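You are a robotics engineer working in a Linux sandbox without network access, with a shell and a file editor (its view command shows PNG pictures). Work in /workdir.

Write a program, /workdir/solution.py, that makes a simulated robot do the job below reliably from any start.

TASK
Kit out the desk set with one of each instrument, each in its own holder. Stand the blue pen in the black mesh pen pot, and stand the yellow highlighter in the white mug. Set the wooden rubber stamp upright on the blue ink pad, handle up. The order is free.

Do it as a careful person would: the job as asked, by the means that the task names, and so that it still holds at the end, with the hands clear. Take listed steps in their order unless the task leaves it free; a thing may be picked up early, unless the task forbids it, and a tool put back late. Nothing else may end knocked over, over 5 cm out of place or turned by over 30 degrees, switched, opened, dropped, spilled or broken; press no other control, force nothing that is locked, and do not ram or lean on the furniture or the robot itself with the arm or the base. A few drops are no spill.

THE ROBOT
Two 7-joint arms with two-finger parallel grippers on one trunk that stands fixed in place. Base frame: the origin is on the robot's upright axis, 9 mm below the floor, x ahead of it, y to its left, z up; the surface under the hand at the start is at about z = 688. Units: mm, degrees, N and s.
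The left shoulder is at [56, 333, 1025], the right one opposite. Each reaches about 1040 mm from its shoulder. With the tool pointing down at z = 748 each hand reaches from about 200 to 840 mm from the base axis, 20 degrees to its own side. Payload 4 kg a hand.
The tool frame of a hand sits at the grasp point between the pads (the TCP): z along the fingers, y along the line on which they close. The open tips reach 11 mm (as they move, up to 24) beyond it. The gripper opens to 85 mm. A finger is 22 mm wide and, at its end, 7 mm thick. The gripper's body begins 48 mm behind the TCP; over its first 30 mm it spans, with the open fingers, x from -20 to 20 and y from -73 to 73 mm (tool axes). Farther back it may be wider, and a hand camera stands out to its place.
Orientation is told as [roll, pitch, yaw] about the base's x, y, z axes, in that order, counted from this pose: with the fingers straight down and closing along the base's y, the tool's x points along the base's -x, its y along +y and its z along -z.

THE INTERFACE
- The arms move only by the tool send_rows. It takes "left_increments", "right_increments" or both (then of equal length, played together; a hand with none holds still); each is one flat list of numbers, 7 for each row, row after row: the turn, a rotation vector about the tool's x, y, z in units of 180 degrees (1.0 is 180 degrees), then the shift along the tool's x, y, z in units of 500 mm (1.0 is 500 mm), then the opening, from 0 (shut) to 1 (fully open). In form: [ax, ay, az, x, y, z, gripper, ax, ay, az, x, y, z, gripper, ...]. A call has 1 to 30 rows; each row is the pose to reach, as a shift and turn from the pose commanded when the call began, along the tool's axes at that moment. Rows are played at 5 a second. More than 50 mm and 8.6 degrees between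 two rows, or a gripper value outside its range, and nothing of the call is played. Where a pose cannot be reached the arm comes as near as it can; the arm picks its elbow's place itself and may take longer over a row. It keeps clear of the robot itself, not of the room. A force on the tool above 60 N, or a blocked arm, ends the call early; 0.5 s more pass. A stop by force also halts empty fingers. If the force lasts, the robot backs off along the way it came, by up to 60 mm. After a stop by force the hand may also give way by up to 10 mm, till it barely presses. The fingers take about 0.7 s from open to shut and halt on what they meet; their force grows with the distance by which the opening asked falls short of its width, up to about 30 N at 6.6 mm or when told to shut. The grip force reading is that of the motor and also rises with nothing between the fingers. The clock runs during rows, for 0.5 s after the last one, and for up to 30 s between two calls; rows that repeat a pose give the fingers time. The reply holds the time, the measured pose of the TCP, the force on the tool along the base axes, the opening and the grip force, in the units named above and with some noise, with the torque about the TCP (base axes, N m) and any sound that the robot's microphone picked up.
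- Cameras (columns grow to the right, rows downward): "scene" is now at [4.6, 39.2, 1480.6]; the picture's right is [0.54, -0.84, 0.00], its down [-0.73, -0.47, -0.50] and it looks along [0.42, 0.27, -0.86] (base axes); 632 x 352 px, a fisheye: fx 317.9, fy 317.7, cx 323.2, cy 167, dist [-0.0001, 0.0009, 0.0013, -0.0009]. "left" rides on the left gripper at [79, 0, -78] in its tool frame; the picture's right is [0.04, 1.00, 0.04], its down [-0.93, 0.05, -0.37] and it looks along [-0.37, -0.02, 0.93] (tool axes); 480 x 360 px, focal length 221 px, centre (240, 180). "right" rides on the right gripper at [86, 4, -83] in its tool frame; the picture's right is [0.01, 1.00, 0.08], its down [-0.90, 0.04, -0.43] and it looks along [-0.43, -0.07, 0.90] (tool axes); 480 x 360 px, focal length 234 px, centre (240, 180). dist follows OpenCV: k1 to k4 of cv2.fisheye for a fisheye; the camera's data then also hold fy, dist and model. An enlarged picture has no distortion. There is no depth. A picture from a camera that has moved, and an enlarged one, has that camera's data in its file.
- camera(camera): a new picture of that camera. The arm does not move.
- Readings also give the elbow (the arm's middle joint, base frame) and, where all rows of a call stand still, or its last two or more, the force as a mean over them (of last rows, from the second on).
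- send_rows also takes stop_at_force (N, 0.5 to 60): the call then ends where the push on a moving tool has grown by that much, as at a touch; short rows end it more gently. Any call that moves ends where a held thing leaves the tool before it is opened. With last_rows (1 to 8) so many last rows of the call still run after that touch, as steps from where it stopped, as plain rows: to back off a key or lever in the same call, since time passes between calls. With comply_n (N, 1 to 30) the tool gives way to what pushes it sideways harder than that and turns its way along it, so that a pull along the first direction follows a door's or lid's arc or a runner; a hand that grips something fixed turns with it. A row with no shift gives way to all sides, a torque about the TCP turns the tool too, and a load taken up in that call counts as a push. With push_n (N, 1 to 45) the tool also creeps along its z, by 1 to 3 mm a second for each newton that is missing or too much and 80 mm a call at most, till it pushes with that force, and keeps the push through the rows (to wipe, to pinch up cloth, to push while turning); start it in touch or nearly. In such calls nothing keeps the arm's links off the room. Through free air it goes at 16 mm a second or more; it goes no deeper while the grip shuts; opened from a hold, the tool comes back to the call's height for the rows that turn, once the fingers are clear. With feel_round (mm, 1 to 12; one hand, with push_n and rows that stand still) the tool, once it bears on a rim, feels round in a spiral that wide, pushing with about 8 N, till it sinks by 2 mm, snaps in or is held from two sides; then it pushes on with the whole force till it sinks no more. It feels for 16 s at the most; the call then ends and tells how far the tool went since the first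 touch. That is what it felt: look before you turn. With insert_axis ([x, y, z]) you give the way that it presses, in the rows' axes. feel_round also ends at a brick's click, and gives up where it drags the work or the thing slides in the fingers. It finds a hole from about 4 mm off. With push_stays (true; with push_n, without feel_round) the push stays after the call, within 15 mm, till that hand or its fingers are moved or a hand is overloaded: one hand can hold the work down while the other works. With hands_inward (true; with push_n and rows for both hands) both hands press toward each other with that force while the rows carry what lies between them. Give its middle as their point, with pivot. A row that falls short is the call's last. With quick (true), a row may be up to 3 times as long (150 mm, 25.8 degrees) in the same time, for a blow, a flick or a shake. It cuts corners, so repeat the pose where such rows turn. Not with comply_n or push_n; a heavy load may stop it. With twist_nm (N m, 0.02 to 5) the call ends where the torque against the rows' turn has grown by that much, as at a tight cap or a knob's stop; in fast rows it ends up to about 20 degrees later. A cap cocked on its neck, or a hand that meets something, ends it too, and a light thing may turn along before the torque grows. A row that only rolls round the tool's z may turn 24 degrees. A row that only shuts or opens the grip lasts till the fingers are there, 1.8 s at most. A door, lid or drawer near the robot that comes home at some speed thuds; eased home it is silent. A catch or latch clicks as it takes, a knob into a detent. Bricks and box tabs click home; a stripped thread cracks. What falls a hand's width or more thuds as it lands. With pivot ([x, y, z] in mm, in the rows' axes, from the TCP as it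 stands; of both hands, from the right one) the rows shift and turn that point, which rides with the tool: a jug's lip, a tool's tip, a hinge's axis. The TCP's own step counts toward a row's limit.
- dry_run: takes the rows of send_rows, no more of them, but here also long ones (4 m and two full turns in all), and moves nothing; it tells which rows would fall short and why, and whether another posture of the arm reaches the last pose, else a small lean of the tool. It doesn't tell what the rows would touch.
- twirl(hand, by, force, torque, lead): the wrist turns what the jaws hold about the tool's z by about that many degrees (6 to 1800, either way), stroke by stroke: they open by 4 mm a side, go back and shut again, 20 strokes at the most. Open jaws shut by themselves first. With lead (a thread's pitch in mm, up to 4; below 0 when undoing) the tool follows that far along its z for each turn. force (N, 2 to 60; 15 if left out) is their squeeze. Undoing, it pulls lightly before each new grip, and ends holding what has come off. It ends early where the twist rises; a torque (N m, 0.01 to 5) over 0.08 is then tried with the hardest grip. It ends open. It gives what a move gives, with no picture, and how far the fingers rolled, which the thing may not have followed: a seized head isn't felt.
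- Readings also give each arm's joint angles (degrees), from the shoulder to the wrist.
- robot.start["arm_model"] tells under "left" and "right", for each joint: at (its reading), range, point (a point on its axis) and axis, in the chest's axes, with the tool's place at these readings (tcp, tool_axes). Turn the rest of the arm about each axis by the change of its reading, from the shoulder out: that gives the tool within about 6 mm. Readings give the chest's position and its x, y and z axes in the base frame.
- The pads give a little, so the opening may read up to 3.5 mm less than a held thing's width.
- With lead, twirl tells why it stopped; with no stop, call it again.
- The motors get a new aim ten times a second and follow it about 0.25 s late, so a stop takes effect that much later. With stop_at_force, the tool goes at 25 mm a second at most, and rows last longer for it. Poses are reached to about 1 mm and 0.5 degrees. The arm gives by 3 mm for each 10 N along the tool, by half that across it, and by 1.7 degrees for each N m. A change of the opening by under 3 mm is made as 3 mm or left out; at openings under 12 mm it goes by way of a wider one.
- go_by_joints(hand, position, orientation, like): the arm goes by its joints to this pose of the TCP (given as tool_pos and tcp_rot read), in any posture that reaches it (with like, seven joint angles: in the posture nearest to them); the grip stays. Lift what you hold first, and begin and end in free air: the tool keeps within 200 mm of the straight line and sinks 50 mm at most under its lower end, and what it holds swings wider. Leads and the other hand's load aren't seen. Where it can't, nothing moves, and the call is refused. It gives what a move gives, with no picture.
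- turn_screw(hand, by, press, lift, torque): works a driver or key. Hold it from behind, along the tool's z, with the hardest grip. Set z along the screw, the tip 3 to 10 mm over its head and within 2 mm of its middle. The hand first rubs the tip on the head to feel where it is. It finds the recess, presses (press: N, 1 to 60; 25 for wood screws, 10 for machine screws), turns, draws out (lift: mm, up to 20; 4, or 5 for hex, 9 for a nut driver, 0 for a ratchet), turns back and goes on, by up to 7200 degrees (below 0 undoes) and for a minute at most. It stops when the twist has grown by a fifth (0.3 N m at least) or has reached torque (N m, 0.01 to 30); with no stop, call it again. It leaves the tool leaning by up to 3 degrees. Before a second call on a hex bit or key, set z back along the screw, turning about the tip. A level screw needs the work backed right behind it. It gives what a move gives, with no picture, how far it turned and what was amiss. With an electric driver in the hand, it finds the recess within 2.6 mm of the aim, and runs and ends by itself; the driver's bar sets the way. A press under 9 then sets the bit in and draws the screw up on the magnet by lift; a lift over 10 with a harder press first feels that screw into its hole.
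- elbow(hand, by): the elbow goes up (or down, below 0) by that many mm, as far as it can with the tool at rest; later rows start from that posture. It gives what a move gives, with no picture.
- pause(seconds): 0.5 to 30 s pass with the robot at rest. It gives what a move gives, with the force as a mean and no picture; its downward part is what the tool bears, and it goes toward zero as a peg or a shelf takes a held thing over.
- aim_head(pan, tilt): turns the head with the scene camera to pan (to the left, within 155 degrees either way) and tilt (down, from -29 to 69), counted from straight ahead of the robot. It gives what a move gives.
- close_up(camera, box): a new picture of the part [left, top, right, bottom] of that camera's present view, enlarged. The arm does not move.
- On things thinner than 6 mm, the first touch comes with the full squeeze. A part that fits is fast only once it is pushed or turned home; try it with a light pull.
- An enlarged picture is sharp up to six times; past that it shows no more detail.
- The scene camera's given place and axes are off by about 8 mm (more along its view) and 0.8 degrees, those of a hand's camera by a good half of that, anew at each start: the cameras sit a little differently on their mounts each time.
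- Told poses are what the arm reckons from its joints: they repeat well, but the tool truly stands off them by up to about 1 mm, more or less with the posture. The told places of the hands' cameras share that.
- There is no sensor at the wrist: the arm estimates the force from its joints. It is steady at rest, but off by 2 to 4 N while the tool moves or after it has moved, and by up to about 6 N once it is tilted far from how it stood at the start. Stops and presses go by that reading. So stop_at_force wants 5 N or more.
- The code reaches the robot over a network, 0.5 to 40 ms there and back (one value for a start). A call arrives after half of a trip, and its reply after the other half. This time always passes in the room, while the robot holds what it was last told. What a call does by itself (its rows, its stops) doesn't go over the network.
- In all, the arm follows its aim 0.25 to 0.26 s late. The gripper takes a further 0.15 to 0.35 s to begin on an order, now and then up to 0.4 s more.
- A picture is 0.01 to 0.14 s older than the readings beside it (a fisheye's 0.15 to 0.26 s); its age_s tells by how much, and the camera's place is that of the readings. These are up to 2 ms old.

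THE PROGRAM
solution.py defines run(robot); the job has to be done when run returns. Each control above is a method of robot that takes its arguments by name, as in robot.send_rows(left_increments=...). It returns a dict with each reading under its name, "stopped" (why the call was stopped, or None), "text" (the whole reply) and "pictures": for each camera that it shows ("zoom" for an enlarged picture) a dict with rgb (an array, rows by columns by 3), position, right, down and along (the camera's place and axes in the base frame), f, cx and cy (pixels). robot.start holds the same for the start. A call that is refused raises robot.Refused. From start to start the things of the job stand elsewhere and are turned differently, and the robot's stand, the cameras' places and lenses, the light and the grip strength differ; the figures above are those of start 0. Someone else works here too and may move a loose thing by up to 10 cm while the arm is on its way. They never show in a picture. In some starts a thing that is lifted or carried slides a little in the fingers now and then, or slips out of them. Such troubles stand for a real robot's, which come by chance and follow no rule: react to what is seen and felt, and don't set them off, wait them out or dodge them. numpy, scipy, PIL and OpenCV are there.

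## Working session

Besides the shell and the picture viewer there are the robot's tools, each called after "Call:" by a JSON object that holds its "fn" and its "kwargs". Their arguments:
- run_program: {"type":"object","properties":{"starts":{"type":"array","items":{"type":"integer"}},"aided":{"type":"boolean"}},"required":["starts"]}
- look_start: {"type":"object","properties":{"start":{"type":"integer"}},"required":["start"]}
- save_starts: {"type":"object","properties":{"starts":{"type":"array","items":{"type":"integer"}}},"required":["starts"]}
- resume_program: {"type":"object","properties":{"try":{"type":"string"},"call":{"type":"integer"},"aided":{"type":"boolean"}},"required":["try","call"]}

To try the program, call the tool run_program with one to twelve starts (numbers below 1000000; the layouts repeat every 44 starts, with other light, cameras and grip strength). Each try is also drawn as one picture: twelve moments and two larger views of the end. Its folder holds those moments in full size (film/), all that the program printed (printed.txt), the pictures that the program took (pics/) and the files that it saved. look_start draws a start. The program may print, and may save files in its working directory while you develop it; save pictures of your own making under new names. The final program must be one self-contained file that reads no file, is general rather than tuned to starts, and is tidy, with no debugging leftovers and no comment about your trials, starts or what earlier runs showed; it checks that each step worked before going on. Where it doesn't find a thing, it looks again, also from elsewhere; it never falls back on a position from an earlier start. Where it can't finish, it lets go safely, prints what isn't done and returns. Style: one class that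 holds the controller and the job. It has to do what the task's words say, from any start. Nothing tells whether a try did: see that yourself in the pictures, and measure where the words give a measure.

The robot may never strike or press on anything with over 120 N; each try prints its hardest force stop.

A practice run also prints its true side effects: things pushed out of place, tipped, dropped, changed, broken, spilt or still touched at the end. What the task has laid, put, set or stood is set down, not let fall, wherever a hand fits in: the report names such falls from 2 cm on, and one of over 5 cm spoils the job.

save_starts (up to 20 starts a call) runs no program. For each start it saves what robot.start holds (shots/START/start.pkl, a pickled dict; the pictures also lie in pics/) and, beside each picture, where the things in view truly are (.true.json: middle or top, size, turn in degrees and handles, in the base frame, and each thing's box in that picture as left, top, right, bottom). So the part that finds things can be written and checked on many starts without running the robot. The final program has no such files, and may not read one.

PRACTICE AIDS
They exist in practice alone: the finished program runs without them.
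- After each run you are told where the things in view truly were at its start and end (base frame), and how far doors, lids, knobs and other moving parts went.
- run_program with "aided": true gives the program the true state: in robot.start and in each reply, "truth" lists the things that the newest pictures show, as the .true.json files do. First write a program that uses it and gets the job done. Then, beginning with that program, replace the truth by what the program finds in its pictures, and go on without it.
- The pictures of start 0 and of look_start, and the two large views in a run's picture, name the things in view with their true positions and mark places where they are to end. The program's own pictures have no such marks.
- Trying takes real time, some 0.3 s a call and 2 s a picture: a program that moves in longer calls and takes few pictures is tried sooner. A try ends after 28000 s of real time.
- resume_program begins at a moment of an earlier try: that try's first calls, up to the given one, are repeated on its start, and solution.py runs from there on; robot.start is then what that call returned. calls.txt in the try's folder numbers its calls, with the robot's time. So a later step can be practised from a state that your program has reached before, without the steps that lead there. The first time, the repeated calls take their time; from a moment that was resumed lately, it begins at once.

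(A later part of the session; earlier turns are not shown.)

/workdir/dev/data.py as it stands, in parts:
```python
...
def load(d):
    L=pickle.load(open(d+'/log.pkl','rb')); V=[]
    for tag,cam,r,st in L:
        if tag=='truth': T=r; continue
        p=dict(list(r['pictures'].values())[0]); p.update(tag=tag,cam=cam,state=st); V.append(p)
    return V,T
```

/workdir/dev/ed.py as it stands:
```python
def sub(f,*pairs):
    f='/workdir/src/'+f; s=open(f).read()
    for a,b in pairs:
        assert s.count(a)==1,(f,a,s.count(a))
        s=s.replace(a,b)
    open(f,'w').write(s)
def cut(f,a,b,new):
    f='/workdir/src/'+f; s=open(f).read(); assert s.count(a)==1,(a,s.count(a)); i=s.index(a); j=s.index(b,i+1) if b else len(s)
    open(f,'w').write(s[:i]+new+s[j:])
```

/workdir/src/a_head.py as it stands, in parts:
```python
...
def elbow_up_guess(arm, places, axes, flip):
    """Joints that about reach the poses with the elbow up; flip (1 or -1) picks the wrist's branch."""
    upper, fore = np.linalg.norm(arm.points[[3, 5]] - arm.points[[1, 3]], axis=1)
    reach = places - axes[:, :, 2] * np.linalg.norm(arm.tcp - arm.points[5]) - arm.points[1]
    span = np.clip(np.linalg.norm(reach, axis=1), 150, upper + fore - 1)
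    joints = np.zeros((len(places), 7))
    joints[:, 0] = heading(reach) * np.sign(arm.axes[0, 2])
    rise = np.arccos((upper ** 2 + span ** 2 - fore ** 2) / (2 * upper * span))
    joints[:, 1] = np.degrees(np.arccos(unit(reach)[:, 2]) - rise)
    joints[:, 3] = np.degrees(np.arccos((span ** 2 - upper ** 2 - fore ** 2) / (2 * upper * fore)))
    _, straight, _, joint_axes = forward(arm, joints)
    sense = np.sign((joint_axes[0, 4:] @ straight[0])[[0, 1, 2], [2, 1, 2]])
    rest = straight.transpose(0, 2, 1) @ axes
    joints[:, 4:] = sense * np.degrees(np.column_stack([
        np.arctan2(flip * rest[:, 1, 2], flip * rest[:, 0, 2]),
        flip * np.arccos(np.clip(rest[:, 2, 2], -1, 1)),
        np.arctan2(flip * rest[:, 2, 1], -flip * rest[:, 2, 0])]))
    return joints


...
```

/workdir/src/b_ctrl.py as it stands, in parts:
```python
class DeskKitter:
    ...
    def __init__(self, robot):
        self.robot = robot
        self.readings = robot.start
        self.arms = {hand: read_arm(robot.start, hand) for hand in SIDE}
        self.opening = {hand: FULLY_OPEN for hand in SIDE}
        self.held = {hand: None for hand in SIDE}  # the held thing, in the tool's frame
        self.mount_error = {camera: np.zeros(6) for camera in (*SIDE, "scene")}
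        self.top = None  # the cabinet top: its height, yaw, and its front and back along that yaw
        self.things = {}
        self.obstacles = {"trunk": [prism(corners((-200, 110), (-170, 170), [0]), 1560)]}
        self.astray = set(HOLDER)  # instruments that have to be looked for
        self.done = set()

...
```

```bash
        views = [changed(view, clear=view.clear * ~wall) for view, wall in zip(views, walls)]
        floor = cup.place + CUP_FLOOR[cup.name] * UP
        guesses = []
        for lean, yaw, end in product((0, 12, 22, 34), range(0, 360, 20), (1, -1)):
            upward = turn(UP, yaw) @ turn([0, 1, 0], lean)[:, 2]
            foot = floor - turn(UP, yaw)[:, 0] * cup.radius * max(lean - 19, 0) / 21
            guesses.append(changed(rod, place=foot + upward * rod.size / 2, axes=rod_axes(end * upward)))
        fits = [fit_outline(guess, views, (5, 9, 9), (0, 10, 10), frame=guess.axes)
                for guess in likeliest(guesses, views, cup.radius)[:3]]
        for fit in sorted(fits, key=lambda fit: -fit.match):
            low, high = sorted(along_rod(fit, [-0.5, 0.5]) - floor, key=lambda end: end[2])
            depth = cup.rim - floor[2]
            inside = np.hypot(*low[:2]) < cup.radius and low[2] < depth / 2 and high[2] > depth - 8
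            if inside and fit.match > 0.8 * GOOD_MATCH:
                return changed(fit, axes=rod_axes(fit.axes[:, 0]))
        return None

    def find_on_pad(self, stamp, views):
        """The stamp as it stands upright on the pad's blue face in these views, or None."""
        pad = self.things[PAD]
        guesses = [changed(stamp, place=pad.place, axes=turn(UP, yaw) @ pad.axes)
                   for yaw in range(0, 180, 15)]
        fit = fit_outline(likeliest(guesses, views, 20)[0], views, (9, 9, 4), (5, 5, 15))
        rubber = on_thing(fit, corners((-0.37, 0.37), (-0.18, 0.18), [0]))
        within = np.abs((rubber - pad.place) @ pad.axes) < [0.5 * pad.size, 0.32 * pad.size, 10]
        return fit if within.all() and fit.match > GOOD_MATCH else None

    def note(self, thing):
        self.things[thing.name] = thing
        self.obstacles[thing.name] = thing_prisms(thing)
        self.astray.discard(thing.name)

    def seen_in_holder(self, name, views):
        """Whether the views show the instrument standing in its holder; if so, it counts as done."""
        thing, holder = self.things.get(name), self.things[HOLDER[name]]
        views = [view for view in views if shows(view, holder.place + 70 * UP)[0]]
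        if thing is None or len(views) < 2:
            return False
        found = self.find_in_cup(thing, holder, views) if name in ROD else self.find_on_pad(thing, views)
        if found:
            self.note(found)
            self.done.add(name)
        return found is not None

    def follow_holder(self, name, views):
        """Finds a holder again, in case that it has been moved; returns whether it was seen."""
        holder = self.things[name]
        if name != PAD:
            for reach in (8, 120):
                cup = self.find_cup(name, views, holder.place, reach, [holder.radius])
                if cup.match > 0.4 * holder.match:
                    self.note_cup(changed(holder, place=cup.place))
                    return True
            return False
        for reach in (0, 100):
            shifts = level_grid([0, 0, 0], 0, reach, reach, 20).reshape(-1, 3)
            guesses = [holder] + [changed(holder, place=holder.place + shift) for shift in shifts]
            pad = fit_outline(likeliest(guesses, views, reach + 10)[0], views, (9, 9, 0), (0, 0, 10))
            if pad.match > 0.8 * GOOD_MATCH:
                self.things[PAD] = pad
                return True
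        return False
''')
E
cat > src/d_move.py <<'E'

    # ------------------------------------------------------------ moving

    def clearance(self, centres, radii, skip=()):
        """The least distance of each set of balls from the mapped obstacles, those in skip apart."""
        return np.min([(prism_distance(block, centres) - radii).min(axis=-1)
                       for name, blocks in self.obstacles.items() if name not in skip
                       for block in blocks], axis=0)

    def arm_clearance(self, hand, joints, tool_balls):
        """The least distance of each posture from the mapped obstacles and from the other arm."""
        centres, radii = arm_balls(self.arms[hand], joints, tool_balls)
        others, sizes = self.body(OTHER[hand])
        apart = (cdist(centres.reshape(-1, 3), others) - sizes).min(axis=1).reshape(len(centres), -1)
        return np.minimum(self.clearance(centres, radii), (apart - radii).min(axis=1) - 15)

    def hand_clearance(self, hand, places, axes, opening, skip):
        """The least distance of the hand from obstacles at each pose; only its tips may meet the top."""
        balls = hand_balls(self.arms[hand], opening)
        centres = places[:, None] + balls[:, :3] @ axes.transpose(0, 2, 1)
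        height = (centres[..., 2] - balls[:, 3] - self.top.height)[:, balls[:, 2] < -15]
        return np.minimum(self.clearance(centres, balls[:, 3], ("cabinet", *skip)), height.min(axis=1))

    def rate(self, hand, places, axes, near, opening=FULLY_OPEN, rise=0.0, skip=()):
        """Rates coming straight down by rise onto each pose, starting from the joints near.

        Returns the costs, infinite where it can't be done, and the joints at the top of the way.
        """
        arm = self.arms[hand]
        room = np.min([self.hand_clearance(hand, places + lift * UP, axes, opening, skip)
                       for lift in {0, 0.2 * rise, 0.5 * rise, rise}], axis=0)
        costs, postures = np.full(len(places), np.inf), np.zeros((len(places), 7))
        index = np.flatnonzero(room > LEAST_ROOM)
        if not len(index):
            return costs, postures
        places, axes, near = places[index], axes[index], np.broadcast_to(near, postures.shape)[index]
        wrist = np.array([[0, 0, -190, 42], [0, 0, -250, 48]])
        for flip in (1, -1):
            low, reached = refine_joints(arm, elbow_up_guess(arm, places, axes, flip), places, axes)
            low = wrap(low)
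            high, risen = refine_joints(arm, low, places + rise * UP, axes)
            play = np.min([np.minimum(joint_room(arm, q) - 4, q[:, 3] - 15) for q in (low, high)], 0)
            space = np.min([self.arm_clearance(hand, q, wrist) - 12 for q in (low, high)], 0)
            bend = np.maximum(np.minimum(flip * low[:, 5], flip * high[:, 5]), 1)
            cost = 100 / room[index] + 30 / play + 60 / space + 40 / bend
            cost += np.abs(high - near).sum(axis=1) / 150
            better = reached & risen & (play > 0) & (space > 0) & (cost < costs[index])
            costs[index[better]], postures[index[better]] = cost[better], high[better]
        return costs, postures

    def route(self, hand, goal):
        """Postures that lead to the goal: straight if there is room, else higher and further in."""
        arm, start, held = self.arms[hand], self.joints(hand), self.held[hand]
        balls = hand_balls(arm, self.gap(hand))
        balls = np.vstack([balls, thing_balls(held)]) if held else balls
        here, there = forward(arm, [start, goal])[0]
        legs = max(np.abs(goal - start).max() / 45, np.linalg.norm(there - here) / 200)
        inner = np.array([380, 150 * SIDE[hand]])
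        options = []
        for pull, lift in sorted(product((0, 0.4, 0.9), (0, 50, 100, 160, 230, 310, 400)),
                                 key=lambda way: 400 * way[0] + way[1]):
            share = np.linspace(0, 1, int(max(legs, 3 * pull)) + 2)[:, None]
            line = here + share * (there - here)
            line[:, 2] = np.maximum(line[:, 2], line[:, 2].min() + lift)
            line[1:-1, :2] += pull * (inner - line[1:-1, :2])
            stops, reached = refine_joints(arm, start + share * (goal - start), line)
            stops = np.vstack([start, stops[reached & (joint_room(arm, stops) > 3)], goal])
            path = np.linspace(stops[:-1], stops[1:], 10, axis=1).reshape(-1, 7)
            room = self.arm_clearance(hand, path, balls)
            wanted = np.min([room[end] - 3 + np.abs(path - path[end]).max(axis=1) / 2 for end in (0, -1)], 0)
            shortfall = (np.minimum(wanted, 40) - room).max()
            if room.min() > min(8, room[0] - 2, room[-1] - 2):
                options.append((shortfall, stops))
            if options and shortfall <= 0:
                break
        if not options:
            raise RuntimeError("there is no clear way for the arm")
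        stops = min(options, key=lambda option: option[0])[1]
        return stops[1:][np.abs(np.diff(stops, axis=0)).max(axis=1) > 0.3]

    def travel(self, hand, goal):
        for joints in self.route(hand, goal):
            (tcp,), (tool,), _, _ = forward(self.arms[hand], joints)
            angles = Rotation.from_matrix(tool @ FINGERS_DOWN).as_euler("xyz", degrees=True)
            self.readings = self.robot.go_by_joints(hand=hand, position=tcp.tolist(),
                                                    orientation=angles.tolist(), like=joints.tolist())
            self.check_grip(hand)
            if self.readings["stopped"]:
                raise RuntimeError(self.readings["stopped"])

    def go_to(self, hand, place, axes):
        costs, postures = self.rate(hand, np.array([place], float), axes[None], np.zeros(7))
        if np.isinf(costs[0]):
            raise RuntimeError("a pose is out of reach")
        self.travel(hand, postures[0])

    def glide(self, hand, place, axes=None, step=15.0, **options):
        """Moves the tool straight, by step mm a row; returns why it was stopped, if it was."""
        tcp, tool = self.pose(hand)
        shift = tool.T @ (place - tcp)
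        twist = Rotation.from_matrix(tool.T @ (tool if axes is None else axes)).as_rotvec(degrees=True)
        count = min(int(max(np.linalg.norm(shift) / step, np.linalg.norm(twist) / 4)) + 1, 29)
        shares = np.minimum(np.arange(1, count + 2) / count, 1)
        rows = np.outer(shares, np.r_[twist / 180, shift / 500, 0])
        rows[:, 6] = self.opening[hand] / FULLY_OPEN
        self.readings = self.robot.send_rows(**{f"{hand}_increments": rows.ravel().tolist()}, **options)
        self.check_grip(hand)
        return self.readings["stopped"]

    def rise(self, hand, by):
        self.glide(hand, self.pose(hand)[0] + by * UP, step=10)

    def descend(self, hand, place, beyond):
        """Lowers the tool until it touches, or is beyond place; returns its height above place.

        A touch well above place counts only when it is felt twice.
        """
        earlier = np.inf
        for _ in range(8):
            far = self.pose(hand)[0][2] - place[2] > 25
            goal = place + (14 if far else -beyond) * UP
            touched = self.glide(hand, goal, step=4 if far else 1.3, stop_at_force=TOUCH_FORCE)
            height = self.pose(hand)[0][2] - place[2]
            if height < 4 or (touched and height > earlier - 2):
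                break
            if touched:
                earlier = height
                self.rise(hand, 4)
        return height

    def set_fingers(self, hand, opening):
        self.opening[hand] = float(opening)
        row = [0.0] * 6 + [self.opening[hand] / FULLY_OPEN]
        self.readings = self.robot.send_rows(**{f"{hand}_increments": row * 4})

    def check_grip(self, hand):
        held = self.held[hand]
        if held and self.gap(hand) < 0.35 * grip_width(held):
            self.things[held.name] = carried(held, *self.pose(hand))
            self.held[hand] = None
            raise RuntimeError(f"the {held.name} is not between the fingers")

    def withdraw(self, hand):
        """Takes a hand high up to its own side, from where its camera watches the holders."""
        place = np.array([380, 560 * SIDE[hand], SURVEY_HEIGHT])
        sight = unit(self.things[PAD].place + [0, 80, 60] - place)
        self.go_to(hand, place, slanted(heading(sight), min(np.degrees(np.arccos(-sight[2])) + 8, 58)))
        if self.held[hand] is None and self.opening[hand] < FULLY_OPEN:
            self.set_fingers(hand, FULLY_OPEN)
E
cat > src/e_survey.py <<'E'

    # ------------------------------------------------------------ looking round

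    def vantages(self, point):
        """Takes the hands in turn to places where they look down on a point, and yields them there."""
        sight = turn([0, 1, 0], -12)[:, 2]
        axes = np.array([slanted(*way) for way in product(range(-120, 121, 20), (12, 27, 42))])
        directions, taken = axes @ sight, []
        for hand in sorted(SIDE, key=lambda hand: -SIDE[hand] * point[1]):
            places = point - axes @ (self.arms[hand].camera + 380 * sight)
            for _ in range(2):
                costs, postures = self.rate(hand, places, axes, self.joints(hand))
                costs += 20 * directions[:, 2]
                for direction in taken:
                    costs[directions @ direction > 0.97] = np.inf
                if np.isinf(costs.min()):
                    break
                taken.append(directions[costs.argmin()])
                self.travel(hand, postures[costs.argmin()])
                yield hand
            self.withdraw(hand)

    def sweep(self, hand):
        """Takes a hand along its half of the cabinet; returns its plain and its enlarged views."""
        top, plain, enlarged = self.top, [], []
        ahead = turn(UP, top.yaw)[:, 0]
        for k, y in enumerate(SIDE[hand] * np.arange(150, 711, 80)):
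            middle = np.array([((top.front + top.back) / 2 - y * ahead[1]) / ahead[0], y, top.height])
            x = np.clip(middle[0] - 150, 330, 500)
            slant = 10 + np.degrees(np.arctan2(middle[0] - x - 50, SURVEY_HEIGHT + 100 - top.height))
            self.go_to(hand, [x + 25 * (-1) ** k, y, SURVEY_HEIGHT], slanted(0, slant))
            plain.append(self.snap(hand))
            for offset in (-85, 85):
                enlarged += self.zoom(hand, middle + [offset, -80 * SIDE[hand], 0], 175)
        return plain, enlarged

    def first_sight_of_pad(self):
        """Raises the hands and looks, from several places if need be, until the ink pad is seen."""
        views = [self.snap(hand) for hand in SIDE]
        for hand in SIDE:
            x, y, _ = self.pose(hand)[0]
            self.glide(hand, np.array([min(x, 400), y, SURVEY_HEIGHT]), step=35)
        for y, slant in ((150, 25), (220, 42), (300, 12), (400, 28), (520, 28)):
            for hand in sorted(SIDE, key=lambda hand: SIDE[hand] * self.pose(hand)[0][1]):
                self.go_to(hand, [400, y * SIDE[hand], SURVEY_HEIGHT], slanted(0, slant))
            views += [self.snap(hand) for hand in SIDE]
            for spot in triangulate(PAD, views, 500, 1000, 12):
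                return spot, views
        raise RuntimeError("the ink pad is nowhere to be seen")

    def survey(self):
        """Calibrates the cameras and maps the cabinet top with all that is on it."""
        fingers = []
        for hand in SIDE:
            tcp, tool = self.pose(hand)
            fingers += [self.finger_edges(hand, view) for view in self.zoom(hand, tcp + 5 * tool[:, 2], 52)]
        spot, first_views = self.first_sight_of_pad()
        pad_views = self.look(spot.place, 85)

        def adjust(views):
            height = spot.place[2]
            self.calibrate(fingers, (triangulate(PAD, pad_views, height - 60, height + 60, 12) + [spot])[0])
            for view in views + pad_views:
                self.locate_view(view)

        adjust(first_views)
        self.find_top(first_views)
        scans, tiles = [], []
        for hand in SIDE:
            plain, enlarged = self.sweep(hand)
            scans.append(plain)
            tiles += enlarged
            self.withdraw(hand)
            pad_views += self.zoom(hand, self.things[PAD].place, 75)
        self.find_top(first_views + sum(scans, []))
        self.find_clutter(scans)
        middle, tray_views = self.things[PAD].place + [-30, 70, 40], []
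        for hand in self.vantages(middle):
            pad_views += self.zoom(hand, self.things[PAD].place, 70)
            tray_views += self.zoom(hand, middle, 200)
        adjust(first_views + sum(scans, []) + tiles + tray_views)
        self.find_top(first_views + sum(scans, []))
        self.find_holders(tray_views)
        for name in HOLDER:
            thing = self.find_loose(name, tiles + tray_views)
            if thing:
                self.note(thing)

    def find_holders(self, views):
        self.find_tray(views)
        tray = self.things["tray"]
        for name in (MUG, POT):
            cup = self.find_cup(name, views, tray.place, 0.5 * tray.size)
            if name == MUG:
                cup.handle = self.find_handle(cup, views)
            self.note_cup(cup)

    def searches(self, name):
        """Yields sets of views: of where an instrument was last, of the tray, and of the whole top."""
        for thing in filter(None, (self.things.get(name), self.things["tray"])):
            point = np.array([*thing.place[:2], self.top.height + 20])
            yield [view for hand in self.vantages(point) for view in self.zoom(hand, point, 180)]
        views = []
        for hand in SIDE:
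            views += sum(self.sweep(hand), [])
            self.withdraw(hand)
        yield views

    def search(self, name):
        """Looks for an instrument, wherever it may have got to."""
        self.obstacles.pop(name, None)
        for views in self.searches(name):
            if self.seen_in_holder(name, views[:6]):
                return
            thing = self.find_loose(name, views)
            if thing:
                self.note(thing)
                return
        raise RuntimeError(f"the {name} is nowhere to be seen")
E
cat > src/f_job.py <<'E'

    # ------------------------------------------------------------ planning

    @staticmethod
    def grips(thing):
        """Ways to hold a thing: its pose in the tool's frame, with the point between the pads."""
        width = grip_width(thing)

        def grip(point, tool, cost, pinch=None):
            low = pinch is None
            if low:  # just above the pads' lowest corner, which goes down to what the thing lies on
                corner = np.array([-11 * np.clip(4 * tool[2, 0], -1, 1), 0, finger_reach(width)])
                pinch = corner + (width / 2 - 1) * tool[2]
            return changed(seen_from_tool(thing, point - tool @ pinch, tool), pinch=pinch, cost=cost, low=low)

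        if thing.name in ROD:
            ends = [grip(along_rod(thing, hold), thing.axes @ slanted(180 * end, slant),
                         1.5 * end + abs(slant - 41) / 8)
                    for end, hold in enumerate(ROD[thing.name].holds) for slant in (48, 41, 34, 27, 20)]
            return ends + [grip(along_rod(thing, hold), thing.axes @ slanted(yaw, slant), 30)
                           for hold, yaw, slant in product((-0.35, -0.1, 0.1, 0.3), (0, 180), (0, 25))]
        knob = on_thing(thing, [0, 0, KNOB_HEIGHT])
        if thing.axes[2, 2] > 0.8:
            return [grip(knob, slanted(yaw, slant), abs(slant) / 12, np.array([0, 0, 3.0]))
                    for yaw, slant in product(range(0, 360, 15), (-20, 0, 18, 35, 50))]
        return [grip(knob, slanted(heading(-thing.axes[:, 2]) + yaw, slant), 0)
                for yaw, slant in product((0, 180), (52, 44, 36, 20, 0))]

    def free_spots(self):
        """The roomiest places on the cabinet top that both arms reach."""
        top = self.top
        middle = turn(UP, top.yaw) @ [(top.front + top.back) / 2, 0, top.height]
        spots = level_grid(middle, top.yaw, (top.back - top.front) / 2 - 110, 440, 40).reshape(-1, 3)
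        room = np.minimum(self.clearance(spots[:, None] + 5 * UP, 0, ["cabinet"]), 140)
        tray = self.things["tray"]
        outside = (np.abs((spots - tray.place) @ tray.axes)[:, :2] / tray.size > [0.5, 0.4]).any(axis=1)
        score = room * outside - 0.1 * np.linalg.norm(spots[:, :2] - [480, 0], axis=1)
        return spots[np.argsort(-score)[:3]]

    def berths(self, held, aside):
        """Poses in which a held thing may be set down, in its holder or aside on the top.

        Returns their places, axes and costs, and from how far above they are approached.
        """
        yaws = turn(UP, np.arange(0, 360, 30 if aside else 15))
        if aside:
            attitudes = [np.eye(3)] if held.name in ROD else [np.eye(3), self.things[STAMP].axes]
            poses = []
            for k, attitude in enumerate(attitudes):
                balls = thing_balls(changed(held, place=np.zeros(3), axes=attitude))
                lowest = (balls[:, 2] - balls[:, 3]).min()
                poses += [(spot - lowest * UP, yaw @ attitude, 50 * k)
                          for spot in self.free_spots() for yaw in yaws]
            rise = HOVER
        elif held.name == STAMP:
            pad = self.things[PAD]
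            poses = [(pad.place + 2 * UP, turn(UP, flip + skew) @ pad.axes, abs(skew) / 5)
                     for flip, skew in product((0, 180), (0, -12, 12))]
            rise = HOVER
        else:
            cup = self.things[HOLDER[held.name]]
            floor = cup.place + (CUP_FLOOR[cup.name] + 1) * UP
            ends = turn(UP, 0 if (held.place - held.pinch) @ held.axes[:, 0] > 0 else 180)
            poses = []
            for yaw, (lean, off_centre) in product(yaws, ((12, 0.14), (19, 0.36))):
                hanging = yaw @ turn([0, 1, 0], 90 - lean)
                foot = floor + off_centre * cup.radius * yaw[:, 0]
                poses.append((foot - hanging[:, 0] * held.size / 2, hanging @ ends, lean - 12))
            rise = cup.rim - floor[2] + 40
        return (*map(np.array, zip(*poses)), rise)

    def rate_berths(self, hand, grips, near, aside):
        """For each grip, coming from its joints in near: the best berth's cost, number and joints."""
        berths = [self.berths(grip, aside) for grip in grips]
        poses = [tool_poses(grip, *berth[:2]) for grip, berth in zip(grips, berths)]
        places, axes = map(np.concatenate, zip(*poses))
        _, _, extra, rise = berths[0]
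        costs, postures = self.rate(hand, places, axes, np.repeat(near, len(extra), axis=0),
                                    grip_width(grips[0]) + 14, rise, [grips[0].name])
        costs = costs.reshape(len(grips), -1) + extra
        best = costs.argmin(axis=1)
        return costs.min(axis=1), best, postures[best + len(extra) * np.arange(len(grips))]

    def plan(self, thing):
        """The best hand and grip to get a thing into its holder, or else to a place with more room."""
        grips, plans = self.grips(thing), []
        places, axes = map(np.array, zip(*(tool_poses(grip, thing.place, thing.axes) for grip in grips)))
        for aside, slack, hand in product((False, True), (22, 11), SIDE):
            penalty = 30 * aside + (22 - slack) / 2
            if any(plan.cost < penalty + 15 for plan in plans) and penalty:
                continue
            opening = grip_width(thing) + slack
            costs, postures = self.rate(hand, places, axes, np.zeros(7), opening, HOVER, [thing.name])
            extra = np.array([grip.cost for grip in grips])
            index = np.flatnonzero(np.isfinite(costs) & (aside | (extra < 30)))
            if len(index):
                total = costs[index] + (0 if aside else extra[index]) + penalty
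                total += self.rate_berths(hand, [grips[k] for k in index], postures[index], aside)[0]
                best = index[total.argmin()]
                plans.append(Record(cost=total.min(), hand=hand, grip=grips[best], opening=opening,
                                    joints=postures[best], aside=aside))
        plans = [plan for plan in plans if np.isfinite(plan.cost)]
        if not plans:
            raise RuntimeError(f"no hand can get at the {thing.name}")
        return min(plans, key=lambda plan: plan.cost)

    # ------------------------------------------------------------ handling

    def follow(self, hand, thing, tolerance):
        """The thing as the hand's camera now sees it; it must still be about where it was."""
        views = self.zoom(hand, middle_of(thing), 0.75 * thing.size)
        seen = fit_outline(thing, views, (8, 8, 0), (0, 0, 10))
        swing = np.abs(seen.axes - thing.axes).max() * thing.size / 2
        if seen.match < GOOD_MATCH or max(np.linalg.norm(seen.place - thing.place), swing) > tolerance:
            raise RuntimeError(f"the {thing.name} is no longer where it was")
        self.note(seen)
        return seen

    def pick_up(self, thing, plan):
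        hand, grip = plan.hand, plan.grip
        self.set_fingers(hand, plan.opening)
        self.travel(hand, plan.joints)
        for height, tolerance in ((45, 20), (20 if grip.low else 42, 10)):
            thing = self.follow(hand, thing, tolerance)
            place, axes = tool_poses(grip, thing.place, thing.axes)
            self.glide(hand, place + height * UP, axes, step=5, stop_at_force=2 * TOUCH_FORCE)
        self.follow(hand, thing, 6)
        if self.descend(hand, place, 6 if grip.low else 0) > 6:
            raise RuntimeError(f"something is in the fingers' way at the {thing.name}")
        if grip.low:
            self.rise(hand, 2)
        thing = self.follow(hand, thing, 7)
        held = seen_from_tool(thing, *self.pose(hand))
        self.set_fingers(hand, 0)
        if abs(self.gap(hand) + 1 - grip_width(thing)) > 4 + 0.1 * grip_width(thing):
            raise RuntimeError(f"the fingers did not close on the {thing.name}")
        self.held[hand] = changed(grip, place=grip.place + (held.place - grip.place) * [1, 0, 1])
        del self.obstacles[thing.name]
        self.rise(hand, HOVER)

    def inspect_hold(self, hand):
        """Measures how the thing sits between the fingers, in case that it has slid or swung."""
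        held, (tcp, tool) = self.held[hand], self.pose(hand)
        thing, pinch = carried(held, tcp, tool), tcp + tool @ held.pinch
        views = self.unobstructed(thing, self.look(middle_of(thing), 0.85 * thing.size))
        self.check_grip(hand)
        swings = turn(tool[:, 1], sorted(range(-100, 101, 5), key=abs))
        guesses = [changed(thing, place=pinch + swing @ (thing.place - pinch), axes=swing @ thing.axes)
                   for swing in swings]
        fits = [fit_outline(guess, views, (6, 1, 6), (2, 10, 2), frame=tool, pivot=pinch, reach=15)
                for guess in (thing, likeliest(guesses, views, 25)[0])]
        seen = fits[int(fits[1].match > fits[0].match + 0.03)]
        if seen.match > 0.7 * GOOD_MATCH:
            self.held[hand] = seen_from_tool(seen, tcp, tool)

    def line_up(self, hand, aside):
        """Brings the held thing over a berth and looks again; returns where the TCP is to end.

        Returns None if the thing has shifted, or the holder has been moved, too far to go on.
        """
        name = self.held[hand].name
        (cost,), (number,), (joints,) = self.rate_berths(hand, [self.held[hand]], [self.joints(hand)], aside)
        if np.isinf(cost):
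            raise RuntimeError(f"there is no way to set the {name} down as it is held")

        def goal():
            places, axes, _, rise = self.berths(self.held[hand], aside)
            return (*tool_poses(self.held[hand], places[number], axes[number]), rise)

        planned, planned_axes, rise = goal()
        self.travel(hand, joints)
        for height in (rise - 22, rise - 28):
            self.inspect_hold(hand)
            if not aside:
                holder = self.things[HOLDER[name]]
                mouth = holder.place + (0 if name == STAMP else 2.2 * holder.radius) * UP
                if not self.follow_holder(holder.name, self.look(mouth, 150)):
                    raise RuntimeError(f"the {holder.name} is not to be seen")
            place, axes, _ = goal()
            if np.linalg.norm(place - planned) > 20 or np.abs(axes - planned_axes).max() > 0.12:
                return None
            self.glide(hand, place + height * UP, axes, step=5, stop_at_force=2 * TOUCH_FORCE)
        return place

    def set_down(self, hand, aside):
        """Sets the held thing down by touch, in its holder or aside on the top, and lets go."""
        name = self.held[hand].name
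        for _ in range(5):
            self.inspect_hold(hand)
            place = self.line_up(hand, aside)
            above = self.pose(hand)[0] + 25 * UP
            if place is not None and self.descend(hand, place, 10) < 15:
                self.let_go(hand)
                return
            self.glide(hand, above)
        raise RuntimeError(f"the {name} does not go down into its place")

    def let_go(self, hand):
        held, self.held[hand] = self.held[hand], None
        self.things[held.name] = carried(held, *self.pose(hand))
        self.set_fingers(hand, grip_width(held) + 14)
        self.rise(hand, HOVER)
        self.obstacles[held.name] = thing_prisms(self.things[held.name])

    def recover(self):
        """After a setback: sets down what is still held, and takes the open hands out of the way."""
        self.readings = self.robot.pause(seconds=1.5)
        for hand in SIDE:
            if self.held[hand]:
                self.attempt(self.set_down, hand, True)
            if self.held[hand]:
                self.attempt(self.lower_and_let_go, hand)
            if self.pose(hand)[0][2] < self.top.height + 200:
                if self.opening[hand] < self.gap(hand):
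                    self.set_fingers(hand, min(self.gap(hand) + 14, FULLY_OPEN))
                self.rise(hand, HOVER)
            self.attempt(self.withdraw, hand)

    def lower_and_let_go(self, hand):
        self.descend(hand, np.array([*self.pose(hand)[0][:2], self.top.height + 25]), 0)
        self.let_go(hand)

    # ------------------------------------------------------------ the job

    def attempt(self, step, *arguments):
        """Runs a step; returns whether it went through."""
        try:
            step(*arguments)
        except (RuntimeError, self.robot.Refused) as setback:
            print(f"Setback: {setback}")
            return False
        return True

    def put_away(self, name):
        """One go at getting an instrument into its holder."""
        if name in self.astray:
            self.search(name)
        if name in self.done:
            return
        try:
            plan = self.plan(self.things[name])
            self.pick_up(self.things[name], plan)
            self.set_down(plan.hand, plan.aside)
        finally:
            self.astray.add(name)
        if not plan.aside:
            self.seen_in_holder(name, self.look(middle_of(self.things[name]), 110))
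        self.withdraw(plan.hand)

    def review(self):
        """Looks whether all that has been put away is still in place."""
        for name in [name for name in HOLDER if name in self.done]:
            self.done.remove(name)
            if not self.seen_in_holder(name, self.look(middle_of(self.things[name]), 110)):
                self.astray.add(name)
                self.search(name)

    def run(self):
        if any(self.attempt(self.survey) for _ in range(2)):
            for _ in range(3):
                for name, _ in product(HOLDER, range(3)):
                    if name not in self.done and not self.attempt(self.put_away, name):
                        self.attempt(self.recover)
                if not self.attempt(self.review):
                    self.attempt(self.recover)
                if len(self.done) == len(HOLDER):
                    break
        for name, holder in HOLDER.items():
            print(f"{'Done' if name in self.done else 'NOT DONE'}: {name} to the {holder}")


def run(robot):
    DeskKitter(robot).run()
E
cat > src/z_debug.py <<'E'


# ======================= DEV ONLY
import time, pickle, traceback
np.set_printoptions(precision=1, suppress=True, linewidth=200)
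TN = {STAMP: 'rubber stamp', PAD: 'ink pad_top', 'tray': 'out tray'}
class Tap:
    def __init__(s, robot):
        s.r = robot; s.start = robot.start; s.Refused = robot.Refused; s.log = []; s.T = {}; s.t = 0; s.upd(robot.start)
    def upd(s, r):
        s.t = r.get('time', s.t)
        for t in r.get('truth') or []:
            n = t['name'] + ('_top' if 'top' in t else ''); o = s.T.get(n); s.T[n] = t
            if o and 'centre' in t and n not in ('pen', 'highlighter', 'rubber stamp') and np.linalg.norm(np.subtract(t['centre'], o['centre'])) > 1.5:
                print('   !!! moved', n, np.subtract(t['centre'], o['centre']), round(t['yaw'] - o['yaw']))
    def __getattr__(s, n):
        def f(**kw):
            try: r = getattr(s.r, n)(**kw)
            except s.Refused as e:
                s.log.append((n, kw, str(e))); raise
            s.upd(r); c = dict(r); c.pop('text', None)
            c['pictures'] = {k: dict(p, rgb=cv2.imencode('.png', p['rgb'], [cv2.IMWRITE_PNG_COMPRESSION, 1])[1]) for k, p in (r.get('pictures') or {}).items()}
            s.log.append((n, kw, c))
            if r.get('stopped') and 'changed' not in r['stopped']: print(f'   #{len(s.log)} {n} STOP', r['stopped'][:150])
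            if n == 'go_by_joints' and not r.get('stopped'):
                d = np.array(r[kw['hand'] + '_joint angles']) - kw['like']
                if np.abs(d).max() > 12: print('   posture off', d, np.array(kw['like']))
            return r
        return f
def versus(K, th):
    u = K.robot.T.get(TN.get(th.name, th.name))
    o = f"{th.name} {middle_of(th)} yaw {heading(th.axes[:, 0]):.0f} zz {th.axes[2, 2]:.2f} sz {th.size:.0f} m {getattr(th, 'match', 0):.2f}"
    if u: o += f" ERR {middle_of(th) - np.array(u.get('centre', u.get('top')))} dyaw {wrap(heading(th.axes[:, 0]) - u['yaw']):.0f} tilt {u.get('tilt')}"
    return o
def cupv(K, c):
    u = K.robot.T.get(c.name); o = f"{c.name} {c.place} r {c.radius:.1f} m {c.match:.2f}"
    if u: o += f" ERR {np.r_[(c.place - u['centre'] + turn(UP, u['yaw'])[:, 0] * (u['size'][0] - u['size'][1]) / 2)[:2], c.rim - u['foot_top_z'][1]]}"
    return o
def tap(name, show):
    g = getattr(DeskKitter, name)
    def f(K, *a, **k):
        t = time.process_time(); r = g(K, *a, **k)
        print(f"#{len(K.robot.log)} t{K.robot.t:.0f} {name}({time.process_time() - t:.1f}s)", show(K, r, *a)); return r
    setattr(DeskKitter, name, f)
def pitch(h):
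    d = -h.axes[:, 2] if h.name == STAMP else h.axes[:, 0] * np.sign((h.place - h.pinch) @ h.axes[:, 0])
    return np.degrees(np.arctan2(d[0], d[2]))
tap('survey', lambda K, r: f"{vars(K.top)} tray {K.things['tray'].place} {K.things['tray'].size:.0f} m {K.things['tray'].match:.2f} clutter {[int(b.top - K.top.height) for b in K.obstacles['clutter']]} " + versus(K, K.things[PAD]))
tap('find_cup', lambda K, r, *a: cupv(K, r) + f' n{len(a[1])}')
tap('find_loose', lambda K, r, n, v: versus(K, r) if r else n + ' NONE')
tap('find_in_cup', lambda K, r, *a: (versus(K, r) if r else 'NONE') + str([v.camera for v in a[-1]]))
tap('find_on_pad', lambda K, r, *a: (versus(K, r) if r else 'NONE') + str([v.camera for v in a[-1]]))
tap('follow', lambda K, r, *a: versus(K, r))
tap('follow_holder', lambda K, r, n, v: f"{r} " + (versus(K, K.things[PAD]) if n == PAD else ''))
tap('plan', lambda K, r, t: f"{t.name} {r.hand} cost {r.cost:.1f} gripcost {r.grip.cost:.1f} pitch {pitch(r.grip):.0f} open {r.opening:.0f} aside {r.aside} q {r.joints.round()}")
tap('descend', lambda K, r, h, *a: f"{r:.1f} F {K.readings[h + '_contact_force']} {bool(K.readings['stopped'])}")
tap('pick_up', lambda K, r, t, p: f"gap {K.gap(p.hand)} of {grip_width(t):.1f} held {K.held[p.hand].place}")
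tap('inspect_hold', lambda K, r, h: f"gap {K.gap(h)} held {K.held[h].place} pitch {pitch(K.held[h]):.1f} " + versus(K, carried(K.held[h], *K.pose(h))))
tap('let_go', lambda K, r, h: '')
def run(robot):
    R = Tap(robot)
    try: DeskKitter(R).run()
    except Exception: print(traceback.format_exc())
    pickle.dump((robot.start, R.log), open('log.pkl', 'wb'))
    print('calls', len(R.log), 'time', R.t)
E
cat > dev/mk.sh <<'E'
#!/bin/bash
cd /workdir
if [ "$1" = final ]; then cat src/[a-y]_*.py > solution.py; else cat src/[a-z]_*.py > solution.py; fi
python3 -c "import solution" && wc -l solution.py; rm -rf __pycache__
E
chmod +x dev/mk.sh; cp solution.py dev/collect.py; dev/mk.sh
cat > dev/t3.py <<'E'
from off import *
st=pickle.load(open('/workdir/shots/0/start.pkl','rb'))
K=S.DeskKitter(types.SimpleNamespace(start=st,Refused=KeyError))
rng=np.random.default_rng(0)
for h in S.SIDE:
    arm=K.arms[h]; q=rng.uniform([-80,-10,0,20,-170,-110,-170],[80,80,0,130,170,110,170],(500,7)); p,R,_,_=S.forward(arm,q)
    for flip in(1,-1):
        m=(q[:,5]*flip>10)&(q[:,1]+q[:,3]/2>15); t=time.time(); g=S.elbow_up_guess(arm,p[m],R[m],flip); r,ok=S.refine_joints(arm,g,p[m],R[m])
        print(h,flip,np.abs(S.wrap(g-q[m])).max(0),np.abs(S.wrap(r-q[m])).max(0),ok.mean(),time.time()-t)
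E
python3 dev/t3.py
```

```text
1658 solution.py
left 1 [  1.5   1.8   0.    3.9 180.  179.9 180. ] [  0.2   0.    0.    0.2 180.  179.6 180. ] 1.0 0.00461268424987793
left -1 [  2.    1.9   0.    4.4 180.  180.  180. ] [  0.2   0.    0.    0.3 180.  179.9 180. ] 1.0 0.0042285919189453125
right 1 [  1.6   1.8   0.    3.7 180.  179.6 180. ] [  0.2   0.    0.    0.2 180.  179.7 180. ] 1.0 0.004808902740478516
right -1 [  2.    1.5   0.    3.6 180.  179.7 180. ] [  0.2   0.    0.    0.2 180.  179.9 180. ] 1.0 0.00410771369934082
```

```bash
cd /workdir && python3 - <<'E'
import sys; sys.path.insert(0,'dev')
from ed import *
sub('a_head.py',("    rest = straight.transpose(0, 2, 1) @ axes\n","    rest, flip = straight.transpose(0, 2, 1) @ axes, flip * sense[1]\n"))
E
python3 dev/t3.py; dev/mk.sh; wc -l src/*
```

```text
left 1 [1.5 1.8 0.  3.9 5.2 1.6 5.5] [0.  0.  0.  0.  0.2 0.  0.1] 1.0 0.0045549869537353516
left -1 [2.  1.9 0.  4.4 9.  1.9 9.2] [0.  0.1 0.  0.2 0.4 0.1 0.4] 1.0 0.004175424575805664
right 1 [1.6 1.8 0.  3.7 9.3 1.5 9.5] [0.  0.  0.  0.1 0.4 0.  0.4] 1.0 0.004973411560058594
right -1 [2.  1.5 0.  3.6 4.2 1.5 4.5] [0.  0.  0.  0.  0.2 0.  0.2] 1.0 0.004071712493896484
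1658 solution.py
  587 src/a_head.py
  173 src/b_ctrl.py
  292 src/c_map.py
  149 src/d_move.py
  119 src/e_survey.py
  273 src/f_job.py
   65 src/z_debug.py
 1658 total
```

Call:
{"fn": "run_program", "kwargs": {"starts": [0,1], "aided": true}}

```text
start 0: the program ran to its end; ended at 3 s after 6 calls; force stops 0; side effects: none; picture: runs/010_start0/film.png
truly, at the start (base frame, mm): pen middle [371.0, 320.0, 692.0], turned 170.0 degrees; pen pot middle [383.0, 141.0, 735.0], turned 91.0 degrees; highlighter middle [363.0, -180.0, 696.0], turned 175.0 degrees; mug middle [485.0, 153.0, 737.0], turned 93.0 degrees; rubber stamp middle [483.0, 344.0, 724.0], turned 106.0 degrees; ink pad top [475.0, -6.0, 704.0], turned 91.0 degrees; ink pad middle [443.0, -7.0, 699.0], turned 91.0 degrees; out tray middle [441.0, 58.0, 718.0], turned -179.0 degrees
truly, at the end (base frame, mm): pen middle [371.0, 320.0, 692.0], turned 170.0 degrees; pen pot middle [383.0, 141.0, 735.0], turned 91.0 degrees; highlighter middle [363.0, -180.0, 696.0], turned 175.0 degrees; mug middle [485.0, 153.0, 737.0], turned 93.0 degrees; rubber stamp middle [483.0, 344.0, 724.0], turned 106.0 degrees; ink pad top [475.0, -6.0, 704.0], turned 91.0 degrees
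Traceback (most recent call last):
  File "solution.py", line 1655, in run
    try: DeskKitter(R).run()
         ~~~~~~~~~~~~~~~~~^^
  File "solution.py", line 1579, in run
    if any(self.attempt(self.survey) for _ in range(2)):
       ~~~^^^^^^^^^^^^^^^^^^^^^^^^^^^^^^^^^^^^^^^^^^^^^
  File "solution.py", line 1579, in <genexpr>
    if any(self.attempt(self.survey) for _ in range(2)):
           ~~~~~~~~~~~~^^^^^^^^^^^^^
  File "solution.py", line 1548, in attempt
    step(*arguments)
    ~~~~^^^^^^^^^^^^
  File "solution.py", line 1635, in f
    t = time.process_time(); r = g(K, *a, **k)
                                 ~^^^^^^^^^^^^
  File "solution.py", line 1258, in survey
    spot, first_views = self.first_sight_of_pad()
                        ~~~~~~~~~~~~~~~~~~~~~~~^^
  File "solution.py", line 1246, in first_sight_of_pad
    self.go_to(hand, [400, y * SIDE[hand], SURVEY_HEIGHT], slanted(0, slant))
    ~~~~~~~~~~^^^^^^^^^^^^^^^^^^^^^^^^^^^^^^^^^^^^^^^^^^^^^^^^^^^^^^^^^^^^^^^
  File "solution.py", line 1144, in go_to
    costs, postures = self.rate(hand, np.array([place], float), axes[None], np.zeros(7))
                      ~~~~~~~~~^^^^^^^^^^^^^^^^^^^^^^^^^^^^^^^^^^^^^^^^^^^^^^^^^^^^^^^^^
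  File "solution.py", line 1082, in rate
    room = np.min([self.hand_clearance(hand, places + lift * UP, axes, opening, skip)
                   ~~~~~~~~~~~~~~~~~~~^^^^^^^^^^^^^^^^^^^^^^^^^^^^^^^^^^^^^^^^^^^^^^^
  File "solution.py", line 1073, in hand_clearance
    height = (centres[..., 2] - balls[:, 3] - self.top.height)[:, balls[:, 2] < -15]
                                              ^^^^^^^^^^^^^^^
AttributeError: 'NoneType' object has no attribute 'height'

calls 6 time 3.0

start 1: the program ran to its end; ended at 4 s after 6 calls; force stops 0; side effects: none; picture: runs/010_start1/film.png
truly, at the start (base frame, mm): pen middle [482.0, 376.0, 704.0], turned -40.0 degrees; pen pot middle [503.0, 106.0, 752.0], turned 81.0 degrees; highlighter middle [581.0, -399.0, 707.0], turned 133.0 degrees; mug middle [613.0, 97.0, 749.0], turned 81.0 degrees; rubber stamp middle [666.0, 235.0, 736.0], turned -136.0 degrees; ink pad top [571.0, -66.0, 715.0], turned 81.0 degrees; ink pad middle [539.0, -61.0, 710.0], turned 81.0 degrees; out tray middle [549.0, 8.0, 731.0], turned 171.0 degrees; sponge middle [493.0, 481.0, 714.0]; surface cleaner trigger middle [658.0, 640.0, 917.0], turned to -0.0 degrees (shut 0.0, open 20.0)
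truly, at the end (base frame, mm): pen middle [482.0, 376.0, 704.0], turned -40.0 degrees; pen pot middle [503.0, 106.0, 752.0], turned 81.0 degrees; highlighter middle [581.0, -399.0, 707.0], turned 133.0 degrees; mug middle [613.0, 97.0, 749.0], turned 81.0 degrees; rubber stamp middle [666.0, 235.0, 736.0], turned -136.0 degrees; ink pad top [571.0, -66.0, 715.0], turned 81.0 degrees
truly, parts that move: surface cleaner trigger turns from 0 (shut) to 20 (open) degrees: -0 at the start, -0 to -0 on the way, -0 at the end
Traceback (most recent call last):
  File "solution.py", line 1655, in run
    try: DeskKitter(R).run()
         ~~~~~~~~~~~~~~~~~^^
  File "solution.py", line 1579, in run
    if any(self.attempt(self.survey) for _ in range(2)):
       ~~~^^^^^^^^^^^^^^^^^^^^^^^^^^^^^^^^^^^^^^^^^^^^^
  File "solution.py", line 1579, in <genexpr>
    if any(self.attempt(self.survey) for _ in range(2)):
           ~~~~~~~~~~~~^^^^^^^^^^^^^
  File "solution.py", line 1548, in attempt
    step(*arguments)
    ~~~~^^^^^^^^^^^^
  File "solution.py", line 1635, in f
    t = time.process_time(); r = g(K, *a, **k)
                                 ~^^^^^^^^^^^^
  File "solution.py", line 1258, in survey
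    spot, first_views = self.first_sight_of_pad()
                        ~~~~~~~~~~~~~~~~~~~~~~~^^
  File "solution.py", line 1246, in first_sight_of_pad
    self.go_to(hand, [400, y * SIDE[hand], SURVEY_HEIGHT], slanted(0, slant))
    ~~~~~~~~~~^^^^^^^^^^^^^^^^^^^^^^^^^^^^^^^^^^^^^^^^^^^^^^^^^^^^^^^^^^^^^^^
  File "solution.py", line 1144, in go_to
    costs, postures = self.rate(hand, np.array([place], float), axes[None], np.zeros(7))
                      ~~~~~~~~~^^^^^^^^^^^^^^^^^^^^^^^^^^^^^^^^^^^^^^^^^^^^^^^^^^^^^^^^^
  File "solution.py", line 1082, in rate
    room = np.min([self.hand_clearance(hand, places + lift * UP, axes, opening, skip)
                   ~~~~~~~~~~~~~~~~~~~^^^^^^^^^^^^^^^^^^^^^^^^^^^^^^^^^^^^^^^^^^^^^^^
  File "solution.py", line 1073, in hand_clearance
    height = (centres[..., 2] - balls[:, 3] - self.top.height)[:, balls[:, 2] < -15]
                                              ^^^^^^^^^^^^^^^
AttributeError: 'NoneType' object has no attribute 'height'

calls 6 time 3.8
```

```bash
cd /workdir && python3 - <<'E'
import sys; sys.path.insert(0,'dev')
from ed import *
sub('b_ctrl.py',("        self.top = None  # the cabinet top: its height, yaw, and its front and back along that yaw\n","        self.top = Record(height=0.0)  # the cabinet top; once found, also its yaw, front and back\n"))
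E
dev/mk.sh
```

```text
1658 solution.py
```

Call:
{"fn": "run_program", "kwargs": {"starts": [0], "aided": true}}

```text
start 0: the program ran to its end; ended at 81 s after 107 calls; force stops 0; side effects: none; picture: runs/011_start0/film.png
truly, at the start (base frame, mm): pen middle [371.0, 320.0, 692.0], turned 170.0 degrees; pen pot middle [383.0, 141.0, 735.0], turned 91.0 degrees; highlighter middle [363.0, -180.0, 696.0], turned 175.0 degrees; mug middle [485.0, 153.0, 737.0], turned 93.0 degrees; rubber stamp middle [483.0, 344.0, 724.0], turned 106.0 degrees; ink pad top [475.0, -6.0, 704.0], turned 91.0 degrees; ink pad middle [443.0, -7.0, 699.0], turned 91.0 degrees; out tray middle [441.0, 58.0, 718.0], turned -179.0 degrees
truly, at the end (base frame, mm): pen middle [371.0, 320.0, 692.0], turned 170.0 degrees; pen pot middle [383.0, 141.0, 735.0], turned 91.0 degrees; highlighter middle [363.0, -180.0, 696.0], turned 175.0 degrees; mug middle [485.0, 153.0, 737.0], turned 93.0 degrees; rubber stamp middle [483.0, 344.0, 724.0], turned 106.0 degrees; ink pad top [475.0, -6.0, 704.0], turned 91.0 degrees; surface cleaner trigger middle [449.0, 720.0, 897.0], turned to -0.0 degrees (shut 0.0, open 20.0); surface cleaner middle [468.0, 692.0, 813.0], turned -56.0 degrees
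truly, parts that move: surface cleaner trigger turns from 0 (shut) to 20 (open) degrees: -0 at the start, -0 to -0 on the way, -0 at the end
Setback: a pose is out of reach
Setback: a pose is out of reach
NOT DONE: stamp to the ink pad
NOT DONE: highlighter to the mug
NOT DONE: pen to the pen pot
calls 107 time 80.7
```

```bash
cd /workdir && cat > dev/lg.py <<'E'
import pickle,sys,numpy as np
st,L=pickle.load(open(f'/workdir/runs/{sys.argv[1]}/log.pkl','rb'))
a,b=int(sys.argv[2]),int(sys.argv[3])
for i,(n,kw,r) in enumerate(L,1):
    if not a<=i<=b or n in('close_up','camera','aim_head'): continue
    if isinstance(r,str): print(i,n,'REFUSED',r[:150]); continue
    h=kw.get('hand') or ('left' if 'left_increments' in kw else 'right')
    print(i,n[:4],h[0],r['time'],r[h+'_tool_pos'],np.round(r[h+'_joint angles']).astype(int),r[h+'_finger_gap'],r[h+'_contact_force'],(r['stopped'] or '')[:50])
E
python3 dev/lg.py 011_start0 1 55
```

```text
5 send l 1.6 [399.5, 344.8, 1190.6] [-58  13 -72  74  12 101 169] 85.3 [-1.0, -0.7, 0.4] 
6 send r 3.0 [374.3, -37.8, 1190.3] [ 42  17  -1  60   0 103 137] 85.3 [-0.6, 0.0, 0.2] 
7 go_b r 6.1 [380.5, -141.9, 1189.9] [36  6  2 74  4 96 93] 85.3 [-0.8, 0.6, 0.9] 
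8 go_b r 9.1 [380.6, -144.2, 1189.5] [38  1  2 80  8 90 48] 85.3 [-0.1, -0.1, 0.0] 
9 go_b r 12.0 [381.5, -146.8, 1190.1] [39 -3 -1 86 12 83  3] 85.3 [-0.5, 0.3, 1.0] 
10 go_b r 15.0 [399.9, -149.7, 1189.7] [ 36  -5  -4  90  16  76 -41] 85.3 [-1.1, 1.1, 0.2] 
11 go_b l 18.2 [399.5, 343.9, 1590.0] [-72  -5 -71  21  13 101 169] 85.3 [1.4, -0.8, 2.7] 
12 go_b l 21.1 [400.0, 305.9, 1589.9] [-55  -9 -56  28  10  96 127] 85.3 [2.6, -0.6, 3.0] 
13 go_b l 24.0 [399.5, 267.3, 1589.9] [-29 -10 -41  34  14  90  85] 85.3 [2.5, 0.4, 3.2] 
14 go_b l 26.9 [399.8, 227.8, 1589.5] [ -7 -10 -28  39  14  86  43] 85.3 [1.7, 0.9, 3.5] 
15 go_b l 29.8 [399.9, 188.6, 1590.0] [ 16 -11 -15  43  15  81   1] 85.3 [0.7, 0.3, 2.4] 
16 go_b l 32.6 [399.8, 150.4, 1589.6] [ 38 -12  -1  47  15  75 -41] 85.3 [1.0, 2.0, 4.6] 
17 go_b l 35.3 [399.7, 149.8, 1190.0] [ 38  -5  -3  90  16  76 -42] 85.3 [1.5, -0.7, 1.4] 
25 go_b l 38.7 [354.4, 149.7, 1190.6] [ 38  -6  -3  88  11  84 -41] 85.3 [1.5, -0.1, 1.1] 
29 go_b l 40.0 [349.9, 173.8, 1190.2] [ 36  -8  -1  90  10  85 -37] 85.3 [0.1, -1.0, 1.2] 
30 go_b l 41.2 [304.5, 230.7, 1190.3] [ 31 -18  -1  97   9  86 -31] 85.3 [1.3, -1.3, 1.1] 
34 go_b l 43.5 [354.9, 310.6, 1190.4] [  5 -14   0  95   2  83  -5] 85.3 [0.7, 0.1, 1.1] 
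38 go_b l 45.8 [305.2, 390.4, 1189.9] [-20 -20   1  98  -6  86  21] 85.3 [0.7, -0.5, -0.2] 
42 go_b l 47.4 [355.7, 470.2, 1190.0] [-33  -8   1  90 -10  84  34] 85.3 [0.5, -0.6, 1.4] 
46 go_b l 49.3 [305.0, 550.2, 1189.7] [-55  -6   0  88 -14  88  54] 85.3 [0.3, -0.1, 2.0] 
50 go_b l 51.0 [355.2, 629.8, 1189.6] [-54   7   2  75 -14  89  55] 85.3 [-0.4, -1.0, 1.9] 
54 go_b l 52.7 [304.6, 710.4, 1189.8] [-67  14   1  66 -16  93  67] 85.3 [0.9, -1.0, 0.2] 
```

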